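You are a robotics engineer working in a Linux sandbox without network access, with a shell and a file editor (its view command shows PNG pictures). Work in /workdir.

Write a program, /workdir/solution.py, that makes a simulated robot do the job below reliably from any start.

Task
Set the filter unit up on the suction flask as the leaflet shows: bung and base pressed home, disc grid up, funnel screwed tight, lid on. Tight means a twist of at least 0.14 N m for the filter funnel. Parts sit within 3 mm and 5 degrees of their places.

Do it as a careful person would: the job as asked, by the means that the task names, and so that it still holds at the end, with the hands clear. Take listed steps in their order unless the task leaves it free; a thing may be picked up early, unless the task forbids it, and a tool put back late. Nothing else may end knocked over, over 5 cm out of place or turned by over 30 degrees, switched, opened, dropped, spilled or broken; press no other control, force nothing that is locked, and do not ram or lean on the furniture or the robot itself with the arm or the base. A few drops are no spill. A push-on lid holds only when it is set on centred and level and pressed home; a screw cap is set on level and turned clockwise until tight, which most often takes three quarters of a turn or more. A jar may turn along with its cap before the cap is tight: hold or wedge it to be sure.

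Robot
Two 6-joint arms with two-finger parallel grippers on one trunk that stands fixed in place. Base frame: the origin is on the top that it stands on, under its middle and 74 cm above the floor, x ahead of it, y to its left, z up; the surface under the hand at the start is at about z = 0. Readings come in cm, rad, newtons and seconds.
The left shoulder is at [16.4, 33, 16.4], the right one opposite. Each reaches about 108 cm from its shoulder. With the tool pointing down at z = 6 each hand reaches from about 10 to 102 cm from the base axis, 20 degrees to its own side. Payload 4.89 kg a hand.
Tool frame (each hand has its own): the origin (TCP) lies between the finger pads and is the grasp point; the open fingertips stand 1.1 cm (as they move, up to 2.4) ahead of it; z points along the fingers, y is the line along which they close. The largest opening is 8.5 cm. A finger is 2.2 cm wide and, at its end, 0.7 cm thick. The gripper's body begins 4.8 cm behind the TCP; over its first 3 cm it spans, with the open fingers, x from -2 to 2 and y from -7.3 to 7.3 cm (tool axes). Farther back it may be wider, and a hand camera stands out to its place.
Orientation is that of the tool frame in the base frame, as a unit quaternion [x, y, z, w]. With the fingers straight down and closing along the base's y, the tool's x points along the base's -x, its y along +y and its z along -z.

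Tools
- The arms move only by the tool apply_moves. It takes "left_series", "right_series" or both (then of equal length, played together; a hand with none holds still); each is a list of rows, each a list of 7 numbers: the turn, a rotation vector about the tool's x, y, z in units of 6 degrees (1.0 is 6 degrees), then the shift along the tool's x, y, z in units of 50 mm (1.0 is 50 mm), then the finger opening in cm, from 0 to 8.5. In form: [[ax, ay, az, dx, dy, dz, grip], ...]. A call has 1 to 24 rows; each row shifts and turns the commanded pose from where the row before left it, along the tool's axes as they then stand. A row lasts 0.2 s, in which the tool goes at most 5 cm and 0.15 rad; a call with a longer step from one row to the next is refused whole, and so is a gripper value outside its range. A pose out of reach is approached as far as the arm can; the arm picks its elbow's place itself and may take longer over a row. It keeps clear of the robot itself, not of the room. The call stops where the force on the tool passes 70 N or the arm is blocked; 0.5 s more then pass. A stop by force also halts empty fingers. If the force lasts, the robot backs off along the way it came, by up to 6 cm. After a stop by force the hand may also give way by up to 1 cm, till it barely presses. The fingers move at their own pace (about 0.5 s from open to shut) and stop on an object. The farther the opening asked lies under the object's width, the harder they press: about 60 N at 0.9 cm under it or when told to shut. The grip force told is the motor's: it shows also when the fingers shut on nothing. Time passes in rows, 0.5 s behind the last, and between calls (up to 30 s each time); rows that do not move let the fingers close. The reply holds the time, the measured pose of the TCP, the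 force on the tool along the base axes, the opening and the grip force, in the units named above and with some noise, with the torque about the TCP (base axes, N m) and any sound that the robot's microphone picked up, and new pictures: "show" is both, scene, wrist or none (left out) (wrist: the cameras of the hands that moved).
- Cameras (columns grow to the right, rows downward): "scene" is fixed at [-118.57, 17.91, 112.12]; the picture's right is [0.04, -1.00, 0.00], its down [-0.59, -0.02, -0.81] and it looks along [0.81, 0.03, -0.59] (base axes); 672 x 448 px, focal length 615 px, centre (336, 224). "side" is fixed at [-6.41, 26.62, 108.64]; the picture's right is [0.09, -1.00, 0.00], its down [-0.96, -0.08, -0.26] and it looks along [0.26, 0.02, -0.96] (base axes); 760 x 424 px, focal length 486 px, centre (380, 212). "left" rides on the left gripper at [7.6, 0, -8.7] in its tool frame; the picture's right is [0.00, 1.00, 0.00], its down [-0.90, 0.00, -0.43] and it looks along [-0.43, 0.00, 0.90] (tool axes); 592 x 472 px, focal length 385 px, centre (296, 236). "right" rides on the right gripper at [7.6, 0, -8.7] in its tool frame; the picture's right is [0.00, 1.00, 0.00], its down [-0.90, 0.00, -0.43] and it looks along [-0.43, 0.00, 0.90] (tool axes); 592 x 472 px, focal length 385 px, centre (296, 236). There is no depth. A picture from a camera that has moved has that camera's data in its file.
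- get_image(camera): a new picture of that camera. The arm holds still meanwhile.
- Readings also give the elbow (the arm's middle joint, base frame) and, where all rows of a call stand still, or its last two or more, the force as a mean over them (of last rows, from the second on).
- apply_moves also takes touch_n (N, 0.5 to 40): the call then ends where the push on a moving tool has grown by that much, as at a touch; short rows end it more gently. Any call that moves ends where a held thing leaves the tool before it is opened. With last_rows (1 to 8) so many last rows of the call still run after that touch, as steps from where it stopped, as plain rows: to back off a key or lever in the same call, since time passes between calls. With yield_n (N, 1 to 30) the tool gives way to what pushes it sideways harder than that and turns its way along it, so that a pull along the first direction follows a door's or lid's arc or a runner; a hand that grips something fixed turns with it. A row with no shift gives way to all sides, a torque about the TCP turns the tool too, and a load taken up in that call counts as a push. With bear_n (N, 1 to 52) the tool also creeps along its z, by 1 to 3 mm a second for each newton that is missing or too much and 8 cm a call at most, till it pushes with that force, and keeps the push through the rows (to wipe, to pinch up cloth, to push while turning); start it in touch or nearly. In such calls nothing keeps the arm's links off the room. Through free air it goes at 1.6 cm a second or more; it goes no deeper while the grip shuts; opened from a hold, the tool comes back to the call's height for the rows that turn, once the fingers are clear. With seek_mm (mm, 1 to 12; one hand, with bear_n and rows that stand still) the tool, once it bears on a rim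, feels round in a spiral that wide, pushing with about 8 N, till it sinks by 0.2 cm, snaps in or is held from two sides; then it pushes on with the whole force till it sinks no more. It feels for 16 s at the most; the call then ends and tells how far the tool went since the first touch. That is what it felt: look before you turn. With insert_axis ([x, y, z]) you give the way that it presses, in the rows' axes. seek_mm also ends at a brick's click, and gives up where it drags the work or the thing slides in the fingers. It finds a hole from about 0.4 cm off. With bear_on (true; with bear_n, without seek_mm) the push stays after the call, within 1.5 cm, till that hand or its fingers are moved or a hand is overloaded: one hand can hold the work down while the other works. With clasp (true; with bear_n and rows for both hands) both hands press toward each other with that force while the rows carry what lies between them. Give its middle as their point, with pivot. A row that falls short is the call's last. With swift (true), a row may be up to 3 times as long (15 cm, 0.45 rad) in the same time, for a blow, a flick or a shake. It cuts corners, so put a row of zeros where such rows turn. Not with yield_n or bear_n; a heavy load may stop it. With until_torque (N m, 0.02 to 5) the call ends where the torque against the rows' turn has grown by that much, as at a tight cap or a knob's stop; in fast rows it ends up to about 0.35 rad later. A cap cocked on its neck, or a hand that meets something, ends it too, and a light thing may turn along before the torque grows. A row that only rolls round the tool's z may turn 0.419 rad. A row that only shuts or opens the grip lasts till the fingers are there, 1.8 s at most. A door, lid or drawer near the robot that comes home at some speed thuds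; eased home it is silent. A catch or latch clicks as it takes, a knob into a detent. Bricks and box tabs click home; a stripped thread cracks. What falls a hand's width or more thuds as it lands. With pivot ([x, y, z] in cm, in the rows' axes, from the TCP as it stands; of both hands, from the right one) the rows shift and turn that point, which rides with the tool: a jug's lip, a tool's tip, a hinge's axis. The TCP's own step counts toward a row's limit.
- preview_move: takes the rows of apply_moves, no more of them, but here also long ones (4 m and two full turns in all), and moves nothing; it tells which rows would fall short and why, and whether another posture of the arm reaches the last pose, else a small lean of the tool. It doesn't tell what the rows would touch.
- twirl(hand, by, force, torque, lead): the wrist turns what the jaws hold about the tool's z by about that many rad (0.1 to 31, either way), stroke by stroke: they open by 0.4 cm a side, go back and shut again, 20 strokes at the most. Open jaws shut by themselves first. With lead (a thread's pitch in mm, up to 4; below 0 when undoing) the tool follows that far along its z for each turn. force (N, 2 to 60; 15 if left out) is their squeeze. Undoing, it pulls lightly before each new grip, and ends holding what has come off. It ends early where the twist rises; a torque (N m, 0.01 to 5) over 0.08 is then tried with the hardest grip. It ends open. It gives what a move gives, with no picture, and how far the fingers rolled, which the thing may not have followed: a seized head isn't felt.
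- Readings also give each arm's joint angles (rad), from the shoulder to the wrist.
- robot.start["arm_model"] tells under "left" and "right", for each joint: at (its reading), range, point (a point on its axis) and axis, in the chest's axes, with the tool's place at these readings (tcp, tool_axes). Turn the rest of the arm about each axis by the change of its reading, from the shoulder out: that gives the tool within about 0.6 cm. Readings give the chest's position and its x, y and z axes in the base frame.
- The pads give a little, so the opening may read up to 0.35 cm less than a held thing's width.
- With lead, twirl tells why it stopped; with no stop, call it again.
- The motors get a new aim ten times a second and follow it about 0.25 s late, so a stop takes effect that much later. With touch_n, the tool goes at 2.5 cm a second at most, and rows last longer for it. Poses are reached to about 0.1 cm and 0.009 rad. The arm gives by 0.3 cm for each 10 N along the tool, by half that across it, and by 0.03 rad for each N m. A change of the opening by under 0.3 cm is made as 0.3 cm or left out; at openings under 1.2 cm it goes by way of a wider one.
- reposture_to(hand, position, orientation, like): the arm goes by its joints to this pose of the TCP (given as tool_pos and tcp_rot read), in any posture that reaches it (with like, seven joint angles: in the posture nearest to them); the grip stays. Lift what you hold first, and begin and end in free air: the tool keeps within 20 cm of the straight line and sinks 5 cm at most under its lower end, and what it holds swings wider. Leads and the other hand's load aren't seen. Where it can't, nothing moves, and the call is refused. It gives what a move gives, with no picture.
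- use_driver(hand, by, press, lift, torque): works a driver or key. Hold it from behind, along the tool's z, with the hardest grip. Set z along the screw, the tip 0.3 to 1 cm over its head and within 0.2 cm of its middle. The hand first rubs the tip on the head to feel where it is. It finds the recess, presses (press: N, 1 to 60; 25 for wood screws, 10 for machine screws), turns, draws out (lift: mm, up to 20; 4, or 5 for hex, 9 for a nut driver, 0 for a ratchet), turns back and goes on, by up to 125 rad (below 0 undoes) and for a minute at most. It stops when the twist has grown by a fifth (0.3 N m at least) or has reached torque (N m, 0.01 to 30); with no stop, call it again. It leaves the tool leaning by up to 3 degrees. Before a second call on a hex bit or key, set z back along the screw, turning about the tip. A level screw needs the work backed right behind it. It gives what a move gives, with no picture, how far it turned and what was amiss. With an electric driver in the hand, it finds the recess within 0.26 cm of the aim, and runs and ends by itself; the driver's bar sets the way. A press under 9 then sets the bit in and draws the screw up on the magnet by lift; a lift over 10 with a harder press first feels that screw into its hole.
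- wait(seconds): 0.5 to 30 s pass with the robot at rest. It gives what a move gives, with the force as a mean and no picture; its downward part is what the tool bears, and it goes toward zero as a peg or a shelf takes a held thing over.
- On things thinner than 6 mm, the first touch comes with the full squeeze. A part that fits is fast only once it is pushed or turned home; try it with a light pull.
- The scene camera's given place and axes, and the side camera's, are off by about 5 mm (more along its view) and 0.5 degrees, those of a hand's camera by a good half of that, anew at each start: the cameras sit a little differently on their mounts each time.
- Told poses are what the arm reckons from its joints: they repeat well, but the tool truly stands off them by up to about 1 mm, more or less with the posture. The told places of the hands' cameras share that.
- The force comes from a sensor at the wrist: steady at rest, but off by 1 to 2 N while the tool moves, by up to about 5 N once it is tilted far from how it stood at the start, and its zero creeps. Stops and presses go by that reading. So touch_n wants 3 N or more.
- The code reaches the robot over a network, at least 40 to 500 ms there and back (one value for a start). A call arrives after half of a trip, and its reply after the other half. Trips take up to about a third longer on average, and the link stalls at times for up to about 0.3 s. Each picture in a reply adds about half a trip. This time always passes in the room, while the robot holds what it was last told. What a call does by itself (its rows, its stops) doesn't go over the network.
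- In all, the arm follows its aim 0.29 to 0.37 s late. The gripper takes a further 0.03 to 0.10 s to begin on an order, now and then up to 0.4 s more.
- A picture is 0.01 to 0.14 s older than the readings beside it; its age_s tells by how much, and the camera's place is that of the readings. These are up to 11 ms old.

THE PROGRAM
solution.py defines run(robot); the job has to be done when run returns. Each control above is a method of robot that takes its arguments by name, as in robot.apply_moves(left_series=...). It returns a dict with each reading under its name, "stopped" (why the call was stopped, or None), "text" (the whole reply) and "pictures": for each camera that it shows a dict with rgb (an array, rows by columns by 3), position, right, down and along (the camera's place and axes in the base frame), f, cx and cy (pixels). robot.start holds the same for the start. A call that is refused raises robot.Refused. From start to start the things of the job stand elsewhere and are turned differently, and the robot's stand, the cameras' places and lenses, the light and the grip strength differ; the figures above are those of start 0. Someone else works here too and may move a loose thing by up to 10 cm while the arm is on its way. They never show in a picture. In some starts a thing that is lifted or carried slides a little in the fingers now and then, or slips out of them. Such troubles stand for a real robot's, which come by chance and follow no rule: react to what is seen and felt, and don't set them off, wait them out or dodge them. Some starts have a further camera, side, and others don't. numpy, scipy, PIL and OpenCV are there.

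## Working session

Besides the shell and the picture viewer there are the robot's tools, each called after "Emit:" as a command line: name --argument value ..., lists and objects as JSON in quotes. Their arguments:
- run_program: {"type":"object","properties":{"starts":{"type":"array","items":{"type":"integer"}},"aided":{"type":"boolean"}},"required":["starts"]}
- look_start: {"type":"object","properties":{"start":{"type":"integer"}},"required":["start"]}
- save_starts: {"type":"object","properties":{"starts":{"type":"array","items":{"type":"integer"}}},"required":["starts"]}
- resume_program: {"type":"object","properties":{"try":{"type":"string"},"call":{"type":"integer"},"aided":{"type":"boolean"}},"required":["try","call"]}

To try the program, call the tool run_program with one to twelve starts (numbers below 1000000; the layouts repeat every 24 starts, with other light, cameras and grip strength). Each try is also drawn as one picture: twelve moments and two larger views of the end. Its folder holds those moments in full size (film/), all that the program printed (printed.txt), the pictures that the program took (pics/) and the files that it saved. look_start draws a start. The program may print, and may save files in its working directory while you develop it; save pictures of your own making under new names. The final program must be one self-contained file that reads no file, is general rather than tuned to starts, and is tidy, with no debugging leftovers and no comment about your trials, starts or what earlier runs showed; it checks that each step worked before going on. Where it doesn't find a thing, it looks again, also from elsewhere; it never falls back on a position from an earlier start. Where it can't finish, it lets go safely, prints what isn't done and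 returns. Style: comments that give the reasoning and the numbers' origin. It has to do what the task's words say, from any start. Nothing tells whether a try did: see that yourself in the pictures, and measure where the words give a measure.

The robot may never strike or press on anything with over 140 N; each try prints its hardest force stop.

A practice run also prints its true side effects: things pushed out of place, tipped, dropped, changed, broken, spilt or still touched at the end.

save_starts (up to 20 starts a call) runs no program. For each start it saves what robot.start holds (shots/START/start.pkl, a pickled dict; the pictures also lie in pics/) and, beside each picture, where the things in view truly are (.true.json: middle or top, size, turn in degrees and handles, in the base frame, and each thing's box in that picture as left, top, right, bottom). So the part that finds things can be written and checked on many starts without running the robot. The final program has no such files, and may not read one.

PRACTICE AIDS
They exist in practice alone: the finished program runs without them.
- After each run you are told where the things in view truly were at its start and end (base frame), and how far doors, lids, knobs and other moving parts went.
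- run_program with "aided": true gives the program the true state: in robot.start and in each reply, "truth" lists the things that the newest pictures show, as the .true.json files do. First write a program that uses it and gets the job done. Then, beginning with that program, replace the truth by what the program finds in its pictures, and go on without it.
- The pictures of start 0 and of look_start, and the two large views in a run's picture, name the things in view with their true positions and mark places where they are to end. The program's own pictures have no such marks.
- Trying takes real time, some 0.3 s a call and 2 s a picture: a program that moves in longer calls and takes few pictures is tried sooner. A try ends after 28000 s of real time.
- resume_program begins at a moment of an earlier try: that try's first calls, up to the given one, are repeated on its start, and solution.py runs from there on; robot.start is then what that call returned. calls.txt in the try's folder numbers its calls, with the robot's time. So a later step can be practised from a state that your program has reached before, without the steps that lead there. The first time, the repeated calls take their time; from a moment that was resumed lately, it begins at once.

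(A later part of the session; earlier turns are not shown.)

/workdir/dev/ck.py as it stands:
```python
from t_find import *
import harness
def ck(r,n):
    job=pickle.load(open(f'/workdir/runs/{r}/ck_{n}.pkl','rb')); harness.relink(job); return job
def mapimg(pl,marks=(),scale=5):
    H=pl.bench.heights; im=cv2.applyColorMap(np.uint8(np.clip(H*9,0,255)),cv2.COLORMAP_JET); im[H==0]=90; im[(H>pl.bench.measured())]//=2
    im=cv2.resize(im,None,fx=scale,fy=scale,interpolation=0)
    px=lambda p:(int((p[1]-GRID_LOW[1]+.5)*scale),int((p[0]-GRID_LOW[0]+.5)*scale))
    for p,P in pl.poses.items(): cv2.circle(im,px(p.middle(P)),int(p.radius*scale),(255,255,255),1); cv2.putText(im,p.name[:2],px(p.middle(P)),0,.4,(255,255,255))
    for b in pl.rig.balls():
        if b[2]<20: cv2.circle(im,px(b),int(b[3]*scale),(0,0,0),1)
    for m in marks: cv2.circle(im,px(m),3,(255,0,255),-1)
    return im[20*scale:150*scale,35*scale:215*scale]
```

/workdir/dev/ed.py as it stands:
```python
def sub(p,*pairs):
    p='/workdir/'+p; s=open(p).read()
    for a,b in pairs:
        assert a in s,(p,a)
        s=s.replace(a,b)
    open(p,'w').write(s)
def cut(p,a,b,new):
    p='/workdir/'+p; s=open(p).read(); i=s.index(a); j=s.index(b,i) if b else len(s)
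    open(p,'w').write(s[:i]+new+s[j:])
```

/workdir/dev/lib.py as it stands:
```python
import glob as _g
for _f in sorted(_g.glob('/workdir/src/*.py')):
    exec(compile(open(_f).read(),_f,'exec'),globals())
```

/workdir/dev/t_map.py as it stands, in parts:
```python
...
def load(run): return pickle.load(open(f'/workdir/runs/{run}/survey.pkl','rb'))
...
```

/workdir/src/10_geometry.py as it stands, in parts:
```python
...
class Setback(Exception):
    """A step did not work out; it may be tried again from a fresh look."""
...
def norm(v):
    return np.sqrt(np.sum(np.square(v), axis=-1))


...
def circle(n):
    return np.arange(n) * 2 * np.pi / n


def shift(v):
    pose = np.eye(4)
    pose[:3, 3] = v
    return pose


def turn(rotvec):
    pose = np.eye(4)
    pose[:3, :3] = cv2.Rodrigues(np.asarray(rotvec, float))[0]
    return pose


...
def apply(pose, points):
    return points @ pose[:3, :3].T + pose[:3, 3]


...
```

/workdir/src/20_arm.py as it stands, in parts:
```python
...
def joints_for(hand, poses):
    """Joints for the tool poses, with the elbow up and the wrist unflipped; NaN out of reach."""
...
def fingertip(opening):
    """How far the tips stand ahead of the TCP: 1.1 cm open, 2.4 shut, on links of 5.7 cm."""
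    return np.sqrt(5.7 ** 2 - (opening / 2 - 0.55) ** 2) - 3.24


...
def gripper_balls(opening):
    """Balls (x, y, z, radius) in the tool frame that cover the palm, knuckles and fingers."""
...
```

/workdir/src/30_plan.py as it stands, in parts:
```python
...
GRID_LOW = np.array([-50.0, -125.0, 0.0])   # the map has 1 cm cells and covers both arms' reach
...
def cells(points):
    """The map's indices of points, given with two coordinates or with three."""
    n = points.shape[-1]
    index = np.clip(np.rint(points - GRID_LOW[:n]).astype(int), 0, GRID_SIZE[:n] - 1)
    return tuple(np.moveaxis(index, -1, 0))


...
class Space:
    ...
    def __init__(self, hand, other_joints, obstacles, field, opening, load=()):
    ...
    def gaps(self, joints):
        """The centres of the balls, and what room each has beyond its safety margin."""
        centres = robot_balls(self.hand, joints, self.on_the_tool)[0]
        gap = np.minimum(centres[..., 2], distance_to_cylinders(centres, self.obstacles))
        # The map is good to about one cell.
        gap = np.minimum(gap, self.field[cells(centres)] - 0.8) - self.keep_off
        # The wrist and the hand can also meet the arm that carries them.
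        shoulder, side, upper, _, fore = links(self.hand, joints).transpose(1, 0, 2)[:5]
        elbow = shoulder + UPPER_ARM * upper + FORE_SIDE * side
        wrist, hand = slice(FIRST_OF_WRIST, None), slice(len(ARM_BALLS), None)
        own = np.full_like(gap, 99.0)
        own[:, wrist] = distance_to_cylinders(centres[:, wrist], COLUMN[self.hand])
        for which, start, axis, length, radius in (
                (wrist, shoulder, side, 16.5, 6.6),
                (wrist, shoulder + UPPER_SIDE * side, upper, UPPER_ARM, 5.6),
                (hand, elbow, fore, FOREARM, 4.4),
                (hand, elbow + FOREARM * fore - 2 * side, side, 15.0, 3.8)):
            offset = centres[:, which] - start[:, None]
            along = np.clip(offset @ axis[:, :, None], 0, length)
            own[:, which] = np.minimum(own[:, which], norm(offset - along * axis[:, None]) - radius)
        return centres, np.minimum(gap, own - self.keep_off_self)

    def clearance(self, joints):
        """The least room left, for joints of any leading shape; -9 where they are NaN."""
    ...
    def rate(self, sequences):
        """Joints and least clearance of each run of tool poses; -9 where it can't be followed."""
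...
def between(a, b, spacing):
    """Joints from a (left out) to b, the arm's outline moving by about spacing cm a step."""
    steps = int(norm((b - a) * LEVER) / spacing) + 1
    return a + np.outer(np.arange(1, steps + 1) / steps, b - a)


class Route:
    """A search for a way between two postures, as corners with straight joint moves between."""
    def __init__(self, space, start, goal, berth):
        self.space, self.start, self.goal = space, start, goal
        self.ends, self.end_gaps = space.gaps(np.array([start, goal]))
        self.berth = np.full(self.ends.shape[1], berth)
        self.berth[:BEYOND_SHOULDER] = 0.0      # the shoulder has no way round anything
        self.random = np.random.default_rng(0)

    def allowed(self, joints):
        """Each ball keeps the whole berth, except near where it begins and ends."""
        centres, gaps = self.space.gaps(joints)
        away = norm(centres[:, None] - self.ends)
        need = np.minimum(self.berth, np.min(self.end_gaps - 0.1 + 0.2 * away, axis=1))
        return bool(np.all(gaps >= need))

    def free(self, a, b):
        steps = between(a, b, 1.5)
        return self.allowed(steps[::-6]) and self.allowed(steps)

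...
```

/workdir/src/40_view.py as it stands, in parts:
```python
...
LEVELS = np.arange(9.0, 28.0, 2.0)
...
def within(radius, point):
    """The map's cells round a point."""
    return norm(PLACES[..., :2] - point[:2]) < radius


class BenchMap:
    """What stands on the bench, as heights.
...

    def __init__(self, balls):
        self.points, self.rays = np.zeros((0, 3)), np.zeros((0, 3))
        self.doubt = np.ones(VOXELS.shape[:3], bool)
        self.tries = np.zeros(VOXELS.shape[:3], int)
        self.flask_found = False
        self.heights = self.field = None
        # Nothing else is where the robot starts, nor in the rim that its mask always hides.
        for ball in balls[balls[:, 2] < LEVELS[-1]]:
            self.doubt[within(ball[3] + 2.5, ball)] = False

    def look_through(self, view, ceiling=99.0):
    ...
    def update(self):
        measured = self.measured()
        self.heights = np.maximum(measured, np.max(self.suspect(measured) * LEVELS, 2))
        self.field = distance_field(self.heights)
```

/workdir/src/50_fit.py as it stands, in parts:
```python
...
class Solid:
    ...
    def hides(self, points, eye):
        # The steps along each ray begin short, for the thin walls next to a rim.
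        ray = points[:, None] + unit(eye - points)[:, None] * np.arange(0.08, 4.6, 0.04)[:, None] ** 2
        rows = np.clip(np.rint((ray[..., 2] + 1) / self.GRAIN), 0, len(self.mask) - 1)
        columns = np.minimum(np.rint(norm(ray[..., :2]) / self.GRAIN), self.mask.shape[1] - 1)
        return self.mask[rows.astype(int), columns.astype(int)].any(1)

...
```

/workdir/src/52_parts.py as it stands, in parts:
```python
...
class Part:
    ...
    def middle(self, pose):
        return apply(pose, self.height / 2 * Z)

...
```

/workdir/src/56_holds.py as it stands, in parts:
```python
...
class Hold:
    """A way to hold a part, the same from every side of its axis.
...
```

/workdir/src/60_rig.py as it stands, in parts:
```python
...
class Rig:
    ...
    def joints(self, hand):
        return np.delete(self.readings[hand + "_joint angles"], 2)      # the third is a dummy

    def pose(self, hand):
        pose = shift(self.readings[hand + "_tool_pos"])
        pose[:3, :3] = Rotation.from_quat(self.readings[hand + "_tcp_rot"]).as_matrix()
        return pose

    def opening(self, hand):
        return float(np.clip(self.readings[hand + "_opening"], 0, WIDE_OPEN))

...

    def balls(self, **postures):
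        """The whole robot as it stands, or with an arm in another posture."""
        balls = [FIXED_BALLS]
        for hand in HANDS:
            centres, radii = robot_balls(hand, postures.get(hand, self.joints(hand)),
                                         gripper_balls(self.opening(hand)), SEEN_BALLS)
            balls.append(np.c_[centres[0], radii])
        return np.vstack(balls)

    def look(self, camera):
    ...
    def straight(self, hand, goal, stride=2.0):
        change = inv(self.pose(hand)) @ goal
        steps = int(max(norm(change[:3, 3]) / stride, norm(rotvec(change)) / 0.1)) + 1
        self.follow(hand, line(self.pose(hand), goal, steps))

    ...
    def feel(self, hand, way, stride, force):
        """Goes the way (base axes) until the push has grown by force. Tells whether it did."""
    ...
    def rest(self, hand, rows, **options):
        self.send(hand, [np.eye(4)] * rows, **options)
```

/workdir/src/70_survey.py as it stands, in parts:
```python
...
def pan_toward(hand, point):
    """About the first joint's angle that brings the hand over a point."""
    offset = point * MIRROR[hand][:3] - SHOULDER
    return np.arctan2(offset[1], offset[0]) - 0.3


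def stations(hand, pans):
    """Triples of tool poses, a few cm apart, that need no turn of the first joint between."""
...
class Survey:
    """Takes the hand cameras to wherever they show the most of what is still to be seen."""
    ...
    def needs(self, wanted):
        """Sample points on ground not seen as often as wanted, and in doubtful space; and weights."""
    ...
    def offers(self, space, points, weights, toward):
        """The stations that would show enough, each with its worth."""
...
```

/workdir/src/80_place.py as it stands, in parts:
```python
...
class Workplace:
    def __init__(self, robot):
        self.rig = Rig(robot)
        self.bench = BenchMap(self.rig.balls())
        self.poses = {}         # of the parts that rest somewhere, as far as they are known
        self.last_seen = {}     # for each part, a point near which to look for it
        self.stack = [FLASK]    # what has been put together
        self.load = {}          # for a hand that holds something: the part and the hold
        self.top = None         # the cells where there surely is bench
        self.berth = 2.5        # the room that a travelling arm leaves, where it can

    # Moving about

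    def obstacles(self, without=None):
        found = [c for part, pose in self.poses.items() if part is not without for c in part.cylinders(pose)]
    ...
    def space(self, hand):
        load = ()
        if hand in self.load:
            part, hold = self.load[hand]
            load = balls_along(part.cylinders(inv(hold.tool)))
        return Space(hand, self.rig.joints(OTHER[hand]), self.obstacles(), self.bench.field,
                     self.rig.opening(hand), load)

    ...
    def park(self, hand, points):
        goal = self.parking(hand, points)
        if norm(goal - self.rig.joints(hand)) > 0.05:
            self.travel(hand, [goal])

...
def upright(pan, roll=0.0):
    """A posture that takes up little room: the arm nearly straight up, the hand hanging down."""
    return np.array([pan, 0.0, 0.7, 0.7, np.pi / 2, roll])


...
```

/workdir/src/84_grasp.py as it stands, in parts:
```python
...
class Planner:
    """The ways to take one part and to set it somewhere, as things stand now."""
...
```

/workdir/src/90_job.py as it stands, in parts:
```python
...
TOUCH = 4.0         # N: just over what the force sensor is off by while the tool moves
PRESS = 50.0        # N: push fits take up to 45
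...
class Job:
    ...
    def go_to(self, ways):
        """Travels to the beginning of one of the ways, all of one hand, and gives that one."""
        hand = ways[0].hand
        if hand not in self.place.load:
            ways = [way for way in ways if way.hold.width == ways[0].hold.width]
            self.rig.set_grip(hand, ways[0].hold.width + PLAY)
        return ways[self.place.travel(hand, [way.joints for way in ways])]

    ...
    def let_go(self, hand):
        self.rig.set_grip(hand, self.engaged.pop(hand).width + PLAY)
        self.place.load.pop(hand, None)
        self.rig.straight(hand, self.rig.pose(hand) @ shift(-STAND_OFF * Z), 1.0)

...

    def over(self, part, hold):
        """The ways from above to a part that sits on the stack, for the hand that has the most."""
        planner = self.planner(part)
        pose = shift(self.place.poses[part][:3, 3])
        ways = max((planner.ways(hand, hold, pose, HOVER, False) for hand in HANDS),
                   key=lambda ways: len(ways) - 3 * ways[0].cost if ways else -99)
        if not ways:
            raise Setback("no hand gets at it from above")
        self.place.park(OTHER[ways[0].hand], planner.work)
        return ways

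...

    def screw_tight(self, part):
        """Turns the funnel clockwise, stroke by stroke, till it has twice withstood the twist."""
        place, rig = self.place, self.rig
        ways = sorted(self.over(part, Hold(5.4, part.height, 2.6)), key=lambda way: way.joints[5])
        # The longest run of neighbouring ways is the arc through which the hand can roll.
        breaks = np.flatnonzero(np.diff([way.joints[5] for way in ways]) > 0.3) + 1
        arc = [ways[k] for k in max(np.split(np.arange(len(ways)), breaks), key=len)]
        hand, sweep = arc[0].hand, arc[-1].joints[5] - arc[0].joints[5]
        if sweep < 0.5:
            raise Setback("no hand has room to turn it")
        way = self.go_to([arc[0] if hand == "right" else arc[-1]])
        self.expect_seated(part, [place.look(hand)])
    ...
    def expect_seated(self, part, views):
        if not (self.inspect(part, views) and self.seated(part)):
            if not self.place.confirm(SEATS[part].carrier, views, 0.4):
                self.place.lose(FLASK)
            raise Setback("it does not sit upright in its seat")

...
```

```bash
cd /workdir/runs; ls 030_start0 030_start11 030_start13 030_start8; head -40 030_start0/log.txt | cut -c1-200; cat ../dev/t_find.py | head -40; cat ../dev/exp.py | head -30
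```

```text
030_start0:
calls.txt
ck_0.pkl
ck_15.pkl
film
film.png
log.txt
pics
printed.txt
solution.py

030_start11:
calls.txt
ck_0.pkl
ck_14.pkl
film
film.png
log.txt
pics
printed.txt
solution.py

030_start13:
calls.txt
ck_0.pkl
ck_14.pkl
film
film.png
log.txt
pics
printed.txt
solution.py

030_start8:
calls.txt
ck_0.pkl
ck_116.pkl
film
film.png
fit_0092_cbase.jpg
fit_0092_cbase.pkl
fit_0092_cbung.jpg
fit_0092_cbung.pkl
fit_0092_cdisc.jpg
fit_0092_cdisc.pkl
fit_0095_cbung.jpg
fit_0095_cbung.pkl
fit_0100_hbung.jpg
fit_0100_hbung.pkl
fit_0103_cflask.jpg
fit_0103_cflask.pkl
fit_0105_hbung.jpg
fit_0105_hbung.pkl
fit_0107_cflask.jpg
fit_0107_cflask.pkl
fit_0107_hbung.jpg
fit_0107_hbung.pkl
fit_0109_cflask.jpg
fit_0109_cflask.pkl
fit_0109_hbung.jpg
fit_0109_hbung.pkl
fit_0114_hbung.jpg
fit_0114_hbung.pkl
log.txt
pics
printed.txt
solution.py
[0 0s] CHECKPOINT
[12 12s]   sightings []
[12 12s] spot flask False 0  TRUE [23.6, 10.6, 5.5] y142.0 t0 z0.0
[14 15s]   sightings []
[14 15s] spot flask False 0  TRUE [23.6, 10.6, 5.5] y142.0 t0 z0.0
[14 15s]   sightings []
[14 15s] spot bung False 0  TRUE [-7.3, 11.2, 1.4] y-85.0 t0 z0.0
[14 15s]   sightings []
[14 15s] spot base False 0  TRUE [11.2, 25.2, 2.8] y159.0 t90 z0.0
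[14 15s]   sightings []
[14 15s] spot disc False 0  TRUE [3.7, -13.1, 0.5] y114.0 t0 z0.0
[14 15s]   sightings []
[14 15s] spot funnel False 0  TRUE [16.0, 1.0, 2.8] y-71.0 t91 z-0.1
[14 15s]   sightings []
[14 15s] spot lid False 0  TRUE [6.6, 10.3, 1.3] y-42.0 t0 z0.0
[14 15s] locate flask
[14 15s] search flask
[15 18s] SETBACK Setback('the right arm has no free way')
[15 18s] CHECKPOINT
[15 18s] locate flask
[15 18s] search flask
[15 19s] SETBACK Setback('the right arm has no free way')
[15 19s] CHECKPOINT
[15 19s] locate flask
[15 19s] search flask
[15 22s] SETBACK Setback('the right arm has no free way')
[15 22s] CHECKPOINT
[15 22s] locate flask
[15 22s] search flask
[15 24s] SETBACK Setback('the right arm has no free way')
[15 24s] CHECKPOINT
[15 24s] locate flask
[15 24s] search flask
[15 27s] SETBACK Setback('the right arm has no free way')
Traceback (most recent call last):
  File "/workdir/dev/harness.py", line 85, in mount
    try: return m(s,part)
                ~^^^^^^^^
  File "/workdir/src/90_job.py", line 345, in mount
    self.planner(part)
from t_map import *
def true_pose(k,T):
    t=T[NAMES[k]]; ax=heading(t['yaw']*DEG)*(1 if k=='funnel' else -1) if t['tilt']>45 else Z
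    c=np.array(t['centre'])-ax*t['size'][2]/2
    if k=='flask': c-=.25*heading(t['yaw']*DEG)
    if t['tilt']<45: c[2]=t['foot_top_z'][0]
    return frame(c,ax)
def prep(s):
    S=load(runof(s))
    for h in HANDS:
        V=[v for v in S['views'] if v.name==h]; M=mount_of(V,8.5)[0]
        for v in V: v.pose=v.told@M
    return S
def one(s):
    try: S=prep(s)
    except IndexError: return ''
    T=truth(s); H=S['bench'].measured(); region=within(75,S['focus'])&(ndimage.grey_erosion(H,3)<13); o=f'{s:2d}'; t=time.time()
    for p in PARTS:
        if len(sys.argv)>2 and p.name not in sys.argv[2]: continue
        F=sightings(p,S['stations'],region,H); P=true_pose(p.name,T)
        good=[f for f in F if norm(p.middle(f.pose)-p.middle(P))<3]; bad=[f for f in F if f not in good]
        o+=f' |{p.name[:2]} '+('%.2f %.1f %3.0f'%(good[0].merit,norm(p.middle(good[0].pose)-p.middle(P)),angle(good[0].pose[:3,2],P[:3,2])/DEG) if good else '   MISSED   ')+(' (%.2f)'%bad[0].merit if bad else '       ')
    return o+' %.0fs'%(time.time()-t)
if __name__=='__main__':
    from multiprocessing import Pool
    cv2.setNumThreads(1)
    for o in Pool(2).imap(one,eval(sys.argv[1])): o and print(o)
# experiment harness that uses the truth
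import sys,pickle,time,json,glob
sys.path.insert(0,'/workdir/dev')
from lib import *
np.set_printoptions(precision=2,suppress=True,linewidth=170)
DOWN=frame([0,0,0],-Z,-X)
CAM0=frame([7.6,0,-8.7],[-0.4316,0,0.902],Y)
def true_heights(T):
    H=np.zeros(GRID_SIZE[:2]); gx,gy=np.meshgrid(np.arange(GRID_SIZE[0])+GRID_LOW[0],np.arange(GRID_SIZE[1])+GRID_LOW[1],indexing='ij')
    for n,t in T.items():
        if n in NAMES.values(): continue
        a=t['yaw']*DEG; dx,dy=gx-t['centre'][0],gy-t['centre'][1]; u=dx*np.cos(a)+dy*np.sin(a); v=-dx*np.sin(a)+dy*np.cos(a)
        m=(abs(u)<t['size'][0]/2+.5)&(abs(v)<t['size'][1]/2+.5); h=t['foot_top_z'][1]+0*u
        if 'leaflet' in n: h=np.clip((v+10.5)*26.5/18.5,.5,26.5)
        H[m]=np.maximum(H[m],h[m])
    return H
NAMES=dict(flask='suction flask',bung='silicone bung',base='filter base',disc='filter disc',funnel='filter funnel',lid='funnel lid')
class E:
    def __init__(s,robot,start):
        s.robot=robot; s.r=robot.start; s.shots=[]
        if 'left_tool_pos' not in s.r: s.r=robot.wait(seconds=0.5)
        s.grip={h:(0 if s.r[h+'_gripper_force']>10 else min(8.5,s.r[h+'_opening'])) for h in HANDS}
        s.T={t['name']:t for t in json.load(open(f'/workdir/shots/{start%24}/pics/000_scene.true.json'))['things']}
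        s.field=distance_field(true_heights(s.T)); s.upd(robot.start); s.skip=[]; s.load=np.zeros((0,4))
    def upd(s,r): s.T.update({t['name']:t for t in r.get('truth',[])})
    def c(s,n): return np.array(s.T[NAMES[n]]['centre'])
    def yaw(s,n): return s.T[NAMES[n]]['yaw']*DEG
    def q(s,h): return np.delete(s.r[h+'_joint angles'],2)
    def pose(s,h):
        P=shift(s.r[h+'_tool_pos']); P[:3,:3]=Rotation.from_quat(s.r[h+'_tcp_rot']).as_matrix(); return P
```

```bash
cd /workdir/dev; cat > t_a.py <<'E'
from ck import *
for r,n in (('030_start0',15),('030_start11',14),('030_start13',14)):
    job=ck(r,n); pl=job.place; rig=job.rig
    focus=pl.last_seen[FLASK]
    S=Survey(rig,pl.bench,pl.space); wanted=1.0*within(40,focus)+within(60,focus); needs=S.needs(wanted)
    for h in HANDS:
        sp=pl.space(h); now=rig.joints(h)
        c,g=sp.gaps(now[None]); print(r,h,now,'clear',g.min(),g.argmin())
        facing=pan_toward(h,focus); pans=[now[0]]
        T=stations(h,pans); j,room=sp.rate(T); print('  own pan stations',len(T),'valid',(room>-9).sum(),'best',np.sort(room)[-5:])
        O=list(S.offers(sp,*needs,focus)); print('  offers',len(O))
        for w,s,t in O[:3]:
            R=Route(sp,now,t[0],2.5); st=between(now,t[0],1.5); c,g=sp.gaps(st); away=norm(c[:,None]-R.ends); need=np.minimum(R.berth,np.min(R.end_gaps-.1+.2*away,axis=1)); d=g-need
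            print('   ',t[0],d.min(),np.unravel_index(d.argmin(),d.shape),len(st))
E
python3 t_a.py
```

```text
030_start0 left [-0.85  0.    0.7   0.7   1.57 -0.85] clear 0.6245552062988278 15
  own pan stations 120 valid 99 best [0.13 0.13 0.13 0.13 0.13]
  offers 0
030_start0 right [0.7  0.46 0.64 1.11 1.57 0.7 ] clear -2.537722253799439 21
  own pan stations 120 valid 99 best [-0.31 -0.31 -0.31 -0.31 -0.04]
  offers 93
    [ 0.7  -0.08  0.88  0.81  1.57  0.7 ] -0.17319341056872695 (np.int64(7), np.int64(19)) 28
    [ 0.7  -0.12  1.01  1.17  1.79  0.66] -0.16670139884888435 (np.int64(7), np.int64(19)) 31
    [ 0.7  -0.08  0.88  0.81  1.57 -0.09] -0.1638778167760826 (np.int64(7), np.int64(19)) 29
030_start11 left [0.51 0.5  0.59 1.08 1.57 0.51] clear -2.871572875976563 23
  own pan stations 120 valid 110 best [0.13 0.13 0.13 0.13 0.13]
  offers 126
    [ 0.51 -0.08  0.88  0.81  1.57  0.51] -0.136831379118437 (np.int64(6), np.int64(17)) 30
    [ 0.51 -0.12  1.02  1.21  1.74  0.48] -0.12619916999316627 (np.int64(6), np.int64(17)) 34
    [ 0.51 -0.08  0.88  0.8   1.57  1.3 ] -0.12901454919917088 (np.int64(6), np.int64(17)) 31
030_start11 right [-0.75 -0.31  1.49  1.18  1.57 -0.75] clear -1.5768944263458256 22
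  own pan stations 120 valid 99 best [0.38 0.38 0.38 0.38 0.38]
  offers 53
    [-0.75 -0.08  0.88  0.81  1.57 -0.75] -0.15812790120998865 (np.int64(10), np.int64(20)) 26
    [-0.75 -0.12  1.    1.15  1.33 -0.72] -0.16193296323625284 (np.int64(10), np.int64(20)) 21
    [-0.75 -0.07  0.87  0.78  1.97 -1.53] -0.15680101316925726 (np.int64(11), np.int64(20)) 29
030_start13 left [0.52 0.52 0.56 1.07 1.57 0.52] clear -2.871572875976563 23
  own pan stations 120 valid 110 best [-0.31  0.13  0.13  0.13  0.13]
  offers 183
    [ 0.52 -0.08  0.88  0.81  1.57  0.52] -0.14604666728340177 (np.int64(2), np.int64(31)) 31
    [ 0.52 -0.12  1.02  1.21  1.74  0.49] -0.13518013257624384 (np.int64(2), np.int64(31)) 35
    [ 0.52 -0.08  0.88  0.8   1.57  1.31] -0.13816917121533057 (np.int64(2), np.int64(29)) 32
030_start13 right [-1.64 -0.2   1.41  1.21  1.57 -1.64] clear -0.5038479804992679 20
  own pan stations 120 valid 99 best [0.3 0.3 0.3 0.3 0.3]
  offers 64
    [-1.64 -0.08  0.89  0.84  1.97 -1.64] -0.02627560582595523 (np.int64(6), np.int64(24)) 23
    [-1.64 -0.08  0.88  0.8   1.57 -1.64] -0.018571046649522138 (np.int64(5), np.int64(24)) 22
    [-1.64 -0.12  1.02  1.2   1.83 -2.46] -0.028105016370322033 (np.int64(7), np.int64(24)) 17
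```

View /workdir/start0/pics/000_scene.png

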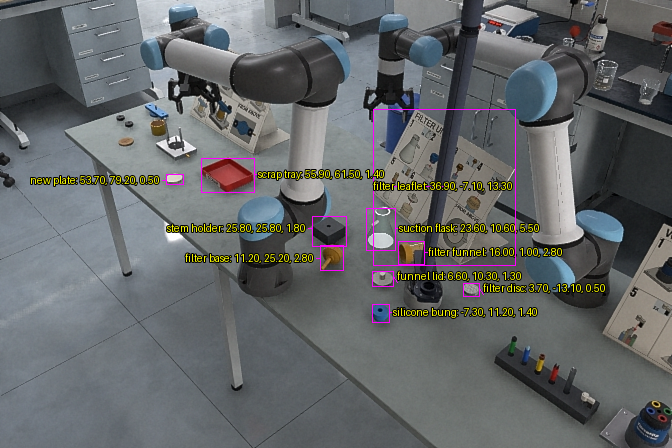

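```bash
cd /workdir/dev; cat > t_b.py <<'E'
from ck import *
job=ck('030_start8',116); pl=job.place; rig=job.rig
print({p.name:p.middle(P) for p,P in pl.poses.items()})
cv2.imwrite('../v/m8.png',mapimg(pl))
P=Planner(pl,BUNG,[])
hold=Hold(1.2-PLAY,2.7); pose=shift(pl.poses[BUNG][:3,3])
for h in HANDS:
    print(h,'now',rig.joints(h),'parked',P.parked[h])
    grasps=np.array([turn(s*Z) for s in circle(8)])@hold.tool; tools=pose@grasps
    sp=P.space(h,hold.width)
    for t in tools:
        for b in (0,6):
            q=joints_for(h,t@shift(-b*Z))
            if np.isnan(q[0]): print('   nan',b); continue
            c,g=sp.gaps(q[None]); k=g.argmin(); print('  ',b,q,'%.2f'%g.min(),k,len(ARM_BALLS),c[0,k],'field',sp.field[cells(c[0,k])])
E
python3 t_b.py
```

```text
{'flask': array([ 20.45, -32.12,   5.5 ]), 'base': array([ 17.37, -14.68,   2.74]), 'disc': array([ -2.97, -23.77,   0.47]), 'funnel': array([ 25.57, -50.58,   2.81]), 'lid': array([ 44.18, -47.96,   1.3 ]), 'bung': array([ 20.46, -32.14,  11.31])}
left now [ 0.23 -0.    0.7   0.7   1.57 -2.91] parked [ 0.23  0.    0.7   0.7   1.57 -2.91]
   0 [ 1.2   0.67  1.16  1.84  1.57 -1.94] -4.70 14 78 [-9.96 35.04 21.28] field 1.0
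   6 [ 1.2   0.64  1.06  1.7   1.57 -1.94] -4.70 14 78 [-10.02  35.18  21.3 ] field 1.0
   0 [ 1.2   0.67  1.16  1.84  1.57 -1.16] -4.70 14 78 [-9.96 35.04 21.28] field 1.0
   6 [ 1.2   0.64  1.06  1.7   1.57 -1.16] -4.70 14 78 [-10.02  35.18  21.3 ] field 1.0
   0 [ 1.2   0.67  1.16  1.84  1.57 -0.37] -4.70 14 78 [-9.96 35.04 21.28] field 1.0
   6 [ 1.2   0.64  1.06  1.7   1.57 -0.37] -4.70 14 78 [-10.02  35.18  21.3 ] field 1.0
   0 [1.2  0.67 1.16 1.84 1.57 0.41] -4.70 14 78 [-9.96 35.04 21.28] field 1.0
   6 [1.2  0.64 1.06 1.7  1.57 0.41] -4.70 14 78 [-10.02  35.18  21.3 ] field 1.0
   0 [1.2  0.67 1.16 1.84 1.57 1.2 ] -4.70 14 78 [-9.96 35.04 21.28] field 1.0
   6 [1.2  0.64 1.06 1.7  1.57 1.2 ] -4.70 14 78 [-10.02  35.18  21.3 ] field 1.0
   0 [1.2  0.67 1.16 1.84 1.57 1.99] -4.70 14 78 [-9.96 35.04 21.28] field 1.0
   6 [1.2  0.64 1.06 1.7  1.57 1.99] -4.70 14 78 [-10.02  35.18  21.3 ] field 1.0
   0 [1.2  0.67 1.16 1.84 1.57 2.77] -4.70 14 78 [-9.96 35.04 21.28] field 1.0
   6 [1.2  0.64 1.06 1.7  1.57 2.77] -4.70 14 78 [-10.02  35.18  21.3 ] field 1.0
   0 [ 1.2   0.67  1.16  1.84  1.57 -2.73] -4.70 14 78 [-9.96 35.04 21.28] field 1.0
   6 [ 1.2   0.64  1.06  1.7   1.57 -2.73] -4.70 14 78 [-10.02  35.18  21.3 ] field 1.0
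right now [ 0.56 -0.55  2.38  1.54  1.99 -0.96] parked [ 1.56  0.    0.7   0.7   1.57 -0.96]
   0 [-0.27 -1.1   2.58  1.48  1.57  2.87] -0.20 82 78 [ 19.56 -29.33  17.4 ] field 21.377558
   6 [-0.27 -1.06  2.42  1.36  1.57  2.87] 1.52 84 78 [ 19.61 -31.2   18.9 ] field 23.685438
   0 [-0.27 -1.1   2.58  1.48  1.57  2.08] -2.41 81 78 [ 17.59 -29.26  19.4 ] field 21.470911
   6 [-0.27 -1.06  2.42  1.36  1.57  2.08] 1.03 82 78 [ 17.84 -30.79  23.4 ] field 25.317978
   0 [-0.27 -1.1   2.58  1.48  1.57  1.3 ] -2.75 81 78 [ 16.4  -32.13  19.4 ] field 22.22611
   6 [-0.27 -1.06  2.42  1.36  1.57  1.3 ] 0.93 81 78 [ 16.4  -32.13  25.4 ] field 26.57066
   0 [-0.27 -1.1   2.58  1.48  1.57  0.51] -0.95 81 78 [ 17.59 -35.    19.4 ] field 25.0
   6 [-0.27 -1.06  2.42  1.36  1.57  0.51] 1.40 91 78 [ 19.19 -32.69  19.8 ] field 24.919872
   0 [-0.27 -1.1   2.58  1.48  1.57 -0.27] -0.20 103 78 [ 19.56 -29.33  17.4 ] field 21.377558
   6 [-0.27 -1.06  2.42  1.36  1.57 -0.27] 1.52 105 78 [ 19.61 -31.2   18.9 ] field 23.685438
   0 [-0.27 -1.1   2.58  1.48  1.57 -1.06] -2.41 96 78 [ 17.59 -29.26  19.4 ] field 21.470911
   6 [-0.27 -1.06  2.42  1.36  1.57 -1.06] 1.03 103 78 [ 17.84 -30.79  23.4 ] field 25.317978
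   0 [-0.27 -1.1   2.58  1.48  1.57 -1.84] -2.75 96 78 [ 16.4  -32.13  19.4 ] field 22.22611
   6 [-0.27 -1.06  2.42  1.36  1.57 -1.84] 0.93 96 78 [ 16.4  -32.13  25.4 ] field 26.57066
   0 [-0.27 -1.1   2.58  1.48  1.57 -2.63] -0.95 96 78 [ 17.59 -35.    19.4 ] field 25.0
   6 [-0.27 -1.06  2.42  1.36  1.57 -2.63] 1.40 100 78 [ 19.19 -32.69  19.8 ] field 24.919872
```

View /workdir/v/m8.png

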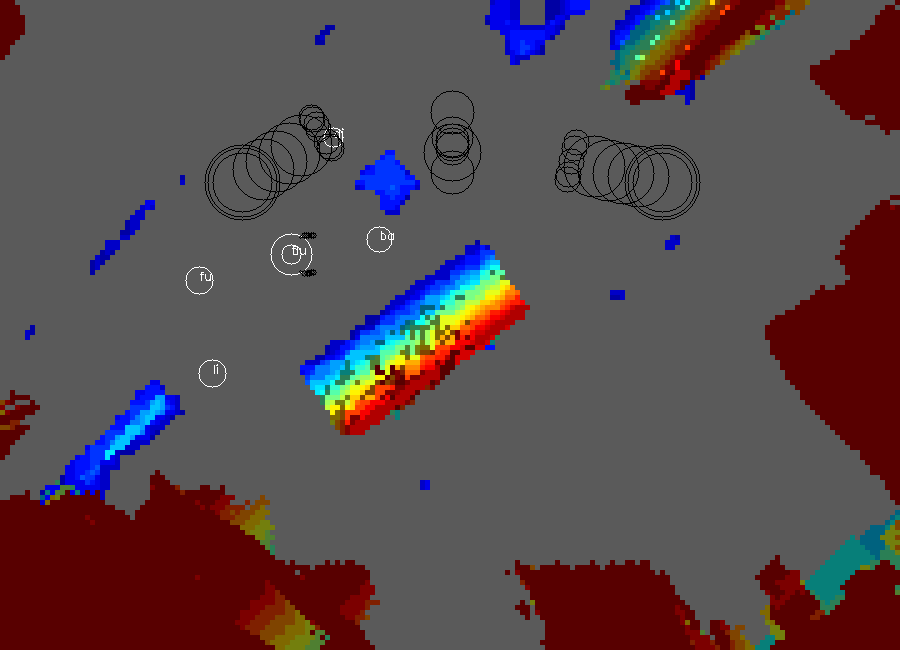

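```bash
cd /workdir/dev; cat > e1.py <<'E'
from ed import *
sub('src/30_plan.py',
("""        gap = np.minimum(gap, self.field[cells(centres)] - 0.8) - self.keep_off
""","""        mapped = ndimage.map_coordinates(self.field, np.moveaxis(centres - GRID_LOW, -1, 0), order=1, mode="nearest")
        gap = np.minimum(gap, mapped - 0.8) - self.keep_off
"""),
("""        need = np.minimum(self.berth, np.min(self.end_gaps - 0.1 + 0.2 * away, axis=1))
""","""        need = np.minimum(self.berth, np.min(self.end_gaps - 0.2 + self.flare * away, axis=1))
"""),
("""        self.berth = np.full(self.ends.shape[1], berth)
""","""        self.berth, self.flare = np.full(self.ends.shape[1], berth), min(0.2, 0.15 * berth)
"""))
sub('src/40_view.py',
("""    def __init__(self, balls):
        self.points, self.rays""","""    def __init__(self):
        self.points, self.rays"""),
("""        # Nothing else is where the robot starts, nor in the rim that its mask always hides.
        for ball in balls[balls[:, 2] < LEVELS[-1]]:
            self.doubt[within(ball[3] + 2.5, ball)] = False
""","""
    def clear(self, balls):
        \"\"\"Nothing else is where the robot starts, nor in the rim that its mask always hides.\"\"\"
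        for ball in balls[balls[:, 2] - balls[:, 3] < LEVELS[-1] + 2.5]:
            self.doubt[within(ball[3] + 2.5, ball)] &= LEVELS < ball[2] - ball[3] - 2.5
"""))
sub('src/60_rig.py',
("""    def balls(self, **postures):""","""    def balls(self, of_the_arm=SEEN_BALLS, **postures):"""),
("gripper_balls(self.opening(hand)), SEEN_BALLS)","gripper_balls(self.opening(hand)), of_the_arm)"))
sub('src/80_place.py',
("BenchMap(self.rig.balls())","BenchMap()"),
("""        self.berth = 2.5        # the room that a travelling arm leaves, where it can
""","""        self.berth = 2.5        # the room that a travelling arm leaves, where it can
        self.bench.clear(self.rig.balls(ARM_BALLS))
        # Nothing overhangs an arm, so it is also free to straighten up.
        self.bench.clear(self.rig.balls(ARM_BALLS, **{hand: upright(self.rig.joints(hand)[0]) for hand in HANDS}))
"""),
("""        for hand in HANDS:
            self.park(hand, [centre])
""","""        for hand in HANDS:
            with contextlib.suppress(Setback):
                self.park(hand, [centre])
"""))
cut('src/90_job.py',"    def over(self","    def screw_tight",'''    def over(self, part, holds):
        """The ways from above to a part on the stack: by the first hold that has any, and the better hand."""
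        planner = self.planner(part)
        pose = shift(self.place.poses[part][:3, 3])
        for hold in holds:
            ways = max((planner.ways(hand, hold, pose, HOVER, False) for hand in HANDS),
                       key=lambda ways: len(ways) - 3 * ways[0].cost if ways else -99)
            if ways:
                self.place.park(OTHER[ways[0].hand], planner.work)
                return ways
        raise Setback("no hand gets at it from above")

    def press_home(self, part):
        place, rig, seat = self.place, self.rig, SEATS[part]
        # The fingertips bear on the bung beside its hole, and on the floor of the base's recess.
        # Close by its own shoulder the hand has to lean.
        face = {BUNG: 2.7, BASE: 7.8}[part]
        way = self.go_to(self.over(part, [Hold(1.2 - PLAY, face, 0.0, 0.4, lean * DEG)
                                          for lean in (0, -10, 10, -20, 20)]))
        hand = way.hand
        self.expect_seated(part, [place.look(hand)])
        rig.straight(hand, shift(apply(place.poses[part], face * Z) + (1.2 - face) * Z) @ way.tool, 1.0)
        self.engaged[hand] = way.hold
        if not rig.feel(hand, -2.2 * Z, 0.1, TOUCH):
            raise Setback("it is not under the fingers")
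        down = (-Z @ rig.pose(hand)[:3, :3]).tolist()
        # It goes home by a mere millimetre, so the snap is the surer sign.
        for force in (PRESS, PRESS + 2):
            rig.rest(hand, 10, bear_n=force, insert_axis=down)
            rig.rest(hand, 6, bear_n=3.0, insert_axis=down)
            if rig.snaps:
                break
        tips = apply(rig.pose(hand), np.outer([-0.7, 0.7], X) + fingertip(rig.opening(hand)) * Z)
        proud = tips[:, 2].min() - face - seat.home
        self.let_go(hand)
        if proud > (0.3 if rig.snaps else 0.15):
            raise Setback(f"it still stands {10 * proud:.0f} mm proud")

''')
sub('src/90_job.py',("self.over(part, Hold(5.4, part.height, 2.6))","self.over(part, [Hold(5.4, part.height, 2.6)])"))
E
python3 e1.py; cat > t_c.py <<'E'
from ck import *
# first survey step from the start pictures only
class R: pass
for s in range(24):
    r=R(); r.start=pickle.load(open(f'/workdir/shots/{s}/start.pkl','rb'))
    pl=Workplace(r); rig=pl.rig; pl.bench.update(); o=f'{s:2d}'
    for h in HANDS:
        P=rig.pose(h); q0=rig.joints(h); P[2,3]=LOOKOUT-TOOL_LINK; now=joints_for(h,P)
        sp=pl.space(h); T=stations(h,[now[0]]); j,room=sp.rate(T)
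        ok=room>min(.3,sp.clearance(now)-.05)
        n=sum(Route(sp,now,q[0],2.5).free(now,q[0]) for q in j[ok][::3])
        o+=f' | {h} lift {q0[1]:5.2f}->{now[1]:5.2f} gap {sp.clearance(now):5.2f} best {room.max():5.2f} ok {ok.sum():3d} free {3*n:3d}'
    print(o)
E
python3 t_c.py
```

```text
 0 | left lift -0.15->-0.10 gap  0.76 best  0.76 ok  27 free  27 | right lift  0.36-> 0.46 gap  0.73 best  0.86 ok  32 free  33
 1 | left lift -0.44->-0.36 gap  0.82 best  0.82 ok  48 free  48 | right lift  0.17-> 0.22 gap  0.73 best  0.73 ok  16 free  18
 2 | left lift  0.21-> 0.27 gap  0.79 best  0.73 ok  17 free  18 | right lift -0.43->-0.35 gap  1.07 best  1.06 ok  54 free  54
 3 | left lift  0.13-> 0.19 gap  0.76 best  0.68 ok  16 free  18 | right lift -0.05->-0.01 gap  0.78 best  0.66 ok  27 free  27
 4 | left lift -0.49->-0.40 gap  0.81 best  0.81 ok  48 free  48 | right lift  0.26-> 0.32 gap  0.83 best  0.59 ok  16 free  18
 5 | left lift  0.39-> 0.50 gap  0.32 best  0.91 ok  36 free  36 | right lift -0.47->-0.38 gap  0.98 best  0.97 ok  48 free  48
 6 | left lift  0.38-> 0.49 gap  0.30 best  0.90 ok  36 free  36 | right lift -0.36->-0.29 gap  1.15 best  1.15 ok  41 free  42
 7 | left lift  0.25-> 0.32 gap  0.79 best  0.74 ok  18 free  18 | right lift -0.03-> 0.01 gap  0.75 best  0.62 ok  33 free  33
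 8 | left lift  0.47-> 0.66 gap -0.84 best  1.04 ok  62 free  63 | right lift -0.94->-0.74 gap  0.95 best  0.99 ok  77 free  24
 9 | left lift  0.26-> 0.32 gap  0.79 best  0.59 ok  16 free  18 | right lift -0.54->-0.45 gap  1.02 best  0.98 ok  52 free  54
10 | left lift  0.44-> 0.59 gap -0.51 best  0.93 ok  63 free  63 | right lift  0.03-> 0.08 gap  0.58 best  0.58 ok  16 free  18
11 | left lift  0.38-> 0.49 gap  0.42 best  0.90 ok  35 free  36 | right lift -0.38->-0.31 gap  0.77 best  0.77 ok  46 free  48
12 | left lift  0.17-> 0.23 gap  0.73 best  0.72 ok  16 free  18 | right lift -0.20->-0.15 gap  0.77 best  0.77 ok  31 free  33
13 | left lift  0.41-> 0.51 gap  0.33 best  0.91 ok  36 free  36 | right lift -0.26->-0.20 gap  0.85 best  0.78 ok  27 free  27
14 | left lift -0.41->-0.33 gap  0.89 best  0.89 ok  55 free  57 | right lift  0.22-> 0.27 gap  0.78 best  0.78 ok  26 free  27
15 | left lift -0.22->-0.16 gap  0.78 best  0.78 ok  29 free  30 | right lift  0.24-> 0.31 gap  0.80 best  0.85 ok  28 free  30
16 | left lift -0.09->-0.04 gap  0.84 best  0.84 ok  30 free  30 | right lift  0.26-> 0.32 gap  0.82 best  0.58 ok  16 free  18
17 | left lift  0.07-> 0.13 gap  0.78 best  0.61 ok  14 free  15 | right lift -0.82->-0.67 gap  0.90 best  1.08 ok  76 free  21
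18 | left lift  0.14-> 0.21 gap  0.75 best  0.75 ok  27 free  27 | right lift -0.30->-0.24 gap  0.78 best  0.78 ok  28 free  30
19 | left lift  0.34-> 0.43 gap  0.76 best  1.04 ok  38 free  39 | right lift -0.35->-0.28 gap  0.92 best  0.92 ok  49 free  51
20 | left lift -0.24->-0.18 gap  0.77 best  0.77 ok  31 free  33 | right lift  0.26-> 0.32 gap  0.82 best  0.58 ok  16 free  18
21 | left lift  0.17-> 0.22 gap  0.73 best  0.73 ok  16 free  18 | right lift -0.30->-0.24 gap  0.93 best  0.93 ok  27 free  27
22 | left lift  0.35-> 0.46 gap  0.81 best  0.87 ok  41 free  42 | right lift -0.22->-0.17 gap  0.80 best  0.80 ok  27 free  27
23 | left lift  0.37-> 0.48 gap  0.45 best  0.76 ok  33 free  33 | right lift -0.41->-0.33 gap  1.04 best  1.04 ok  55 free  57
```

Emit:
run_program --starts '[0,8,11,13]' --aided true

```text
start 0: the program ran to its end; ended at 790 s after 488 calls; force stops 0; side effects: none; picture: runs/031_start0/film.png
truly, at the start (base frame, cm): suction flask middle [23.6, 10.6, 5.5], turned 142.0 degrees; filter disc middle [3.7, -13.1, 0.5], turned 114.0 degrees; funnel lid middle [6.6, 10.3, 1.3], turned -42.0 degrees; silicone bung middle [-7.3, 11.2, 1.4], turned -85.0 degrees; filter base middle [11.2, 25.2, 2.8], turned 159.0 degrees; filter funnel middle [16.0, 1.0, 2.8], turned -71.0 degrees; filter leaflet middle [36.9, -7.1, 13.3], turned -145.0 degrees; scrap tray middle [55.9, 61.5, 1.4], turned -135.0 degrees; new plate middle [53.7, 79.2, 0.5], turned -135.0 degrees; stem holder middle [25.8, 25.8, 1.8], turned -135.0 degrees
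truly, at the end (base frame, cm): suction flask middle [23.7, 10.4, 5.5], turned 141.0 degrees; filter disc middle [3.7, -13.1, 0.5], turned 114.0 degrees; funnel lid middle [6.6, 10.3, 1.3], turned -42.0 degrees; silicone bung middle [23.8, 10.3, 11.1], turned -25.0 degrees; filter base middle [23.8, 10.3, 11.8], turned 44.0 degrees; filter funnel middle [16.0, 1.0, 2.8], turned -71.0 degrees
Trouble with the base: it does not sit upright in its seat.
Trouble with the base: the bung is nowhere to be seen.
Trouble with the base: the bung is nowhere to be seen.
Trouble with the base: the arm fell short of its aim.
too many Blocked('the arm fell short of its aim')
stack 2 calls 488 real 740 cpu 169

start 8: the program ran to its end; ended at 3291 s after 1829 calls; force stops 0; side effects: none; picture: runs/031_start8/film.png
truly, at the start (base frame, cm): suction flask middle [20.6, -32.4, 5.5], turned -45.0 degrees; filter disc middle [-2.9, -23.8, 0.5], turned -111.0 degrees; funnel lid middle [44.2, -48.1, 1.3], turned -85.0 degrees; silicone bung middle [10.2, -26.3, 1.4], turned 23.0 degrees; filter base middle [17.4, -14.7, 2.8], turned -144.0 degrees; filter funnel middle [25.7, -50.7, 2.8], turned -175.0 degrees; filter leaflet middle [39.2, -6.4, 13.3], turned -55.0 degrees; stem holder middle [6.0, -13.1, 1.8], turned -45.0 degrees
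truly, at the end (base frame, cm): suction flask middle [21.4, -32.7, 5.5], turned -52.0 degrees; filter disc middle [21.3, -32.5, 15.9], turned 123.0 degrees; funnel lid middle [21.2, -32.4, 23.3], turned -150.0 degrees; silicone bung middle [21.2, -32.5, 11.1], turned 7.0 degrees; filter base middle [21.2, -32.5, 11.7], turned 85.0 degrees; filter funnel middle [21.2, -32.5, 18.7], turned -172.0 degrees
Trouble with the funnel: it slipped out of the fingers.
Trouble with the funnel: the right upper arm leant on something, up to 5 N.
Trouble with the funnel: the right upper arm leant on something, up to 7 N.
The filter unit is set up.
stack 6 calls 1829 real 3148 cpu 131

start 11: the program ran to its end; ended at 810 s after 409 calls; force stops 0; side effects: none; picture: runs/031_start11/film.png
truly, at the start (base frame, cm): suction flask middle [49.8, -54.0, 5.5], turned -105.0 degrees; filter disc middle [41.3, -24.4, 0.5], turned -22.0 degrees; funnel lid middle [34.6, -32.5, 1.3], turned 74.0 degrees; silicone bung middle [28.6, -14.7, 1.4], turned 3.0 degrees; filter base middle [72.7, -42.7, 4.7], turned 169.0 degrees; filter funnel middle [50.3, -32.8, 2.8], turned 175.0 degrees; filter leaflet middle [30.6, -64.5, 13.3], turned 127.0 degrees; green oxygen sensor middle [23.6, -8.1, 4.3], turned 135.0 degrees
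truly, at the end (base frame, cm): suction flask middle [50.0, -54.3, 5.5], turned -113.0 degrees; filter disc middle [50.1, -54.1, 15.9], turned -81.0 degrees; funnel lid middle [50.0, -54.1, 23.3], turned 64.0 degrees; silicone bung middle [50.1, -54.1, 11.1], turned 109.0 degrees; filter base middle [50.1, -54.1, 11.7], turned 50.0 degrees; filter funnel middle [50.1, -54.1, 18.7], turned 61.0 degrees
Trouble with the lid: it slipped out of the fingers.
The filter unit is set up.
stack 6 calls 409 real 767 cpu 124

start 13: the program ran to its end; ended at 62 s after 39 calls; force stops 0; side effects: none; picture: runs/031_start13/film.png
truly, at the start (base frame, cm): suction flask middle [37.0, -44.4, 5.5], turned 44.0 degrees; filter disc middle [23.5, -28.3, 0.5], turned 132.0 degrees; funnel lid middle [34.0, -26.7, 1.3], turned 43.0 degrees; silicone bung middle [52.8, -43.4, 1.4], turned 22.0 degrees; filter base middle [21.3, -40.1, 2.8], turned -20.0 degrees; filter funnel middle [14.7, -52.8, 2.8], turned -138.0 degrees; filter leaflet middle [57.9, -19.3, 13.3], turned -42.0 degrees
truly, at the end (base frame, cm): suction flask middle [37.0, -44.4, 5.5], turned 44.0 degrees; filter disc middle [23.5, -28.3, 0.5], turned 132.0 degrees; funnel lid middle [34.0, -26.7, 1.3], turned 43.0 degrees; silicone bung middle [52.8, -43.4, 1.4], turned 22.0 degrees; filter base middle [21.3, -40.1, 2.8], turned -20.0 degrees; filter funnel middle [14.7, -52.8, 2.8], turned -138.0 degrees
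Trouble with the bung: stopped in row 19 (left hand): the arm was blocked; the commanded pose is now the measured one.
Trouble with the bung: the left upper arm leant on something, up to 53 N.
Trouble with the bung: the left upper arm leant on something, up to 46 N.
Trouble with the bung: the left upper arm leant on something, up to 54 N.
too many Blocked('the left upper arm leant on something, up to 56 N')
stack 1 calls 39 real 51 cpu 6
```

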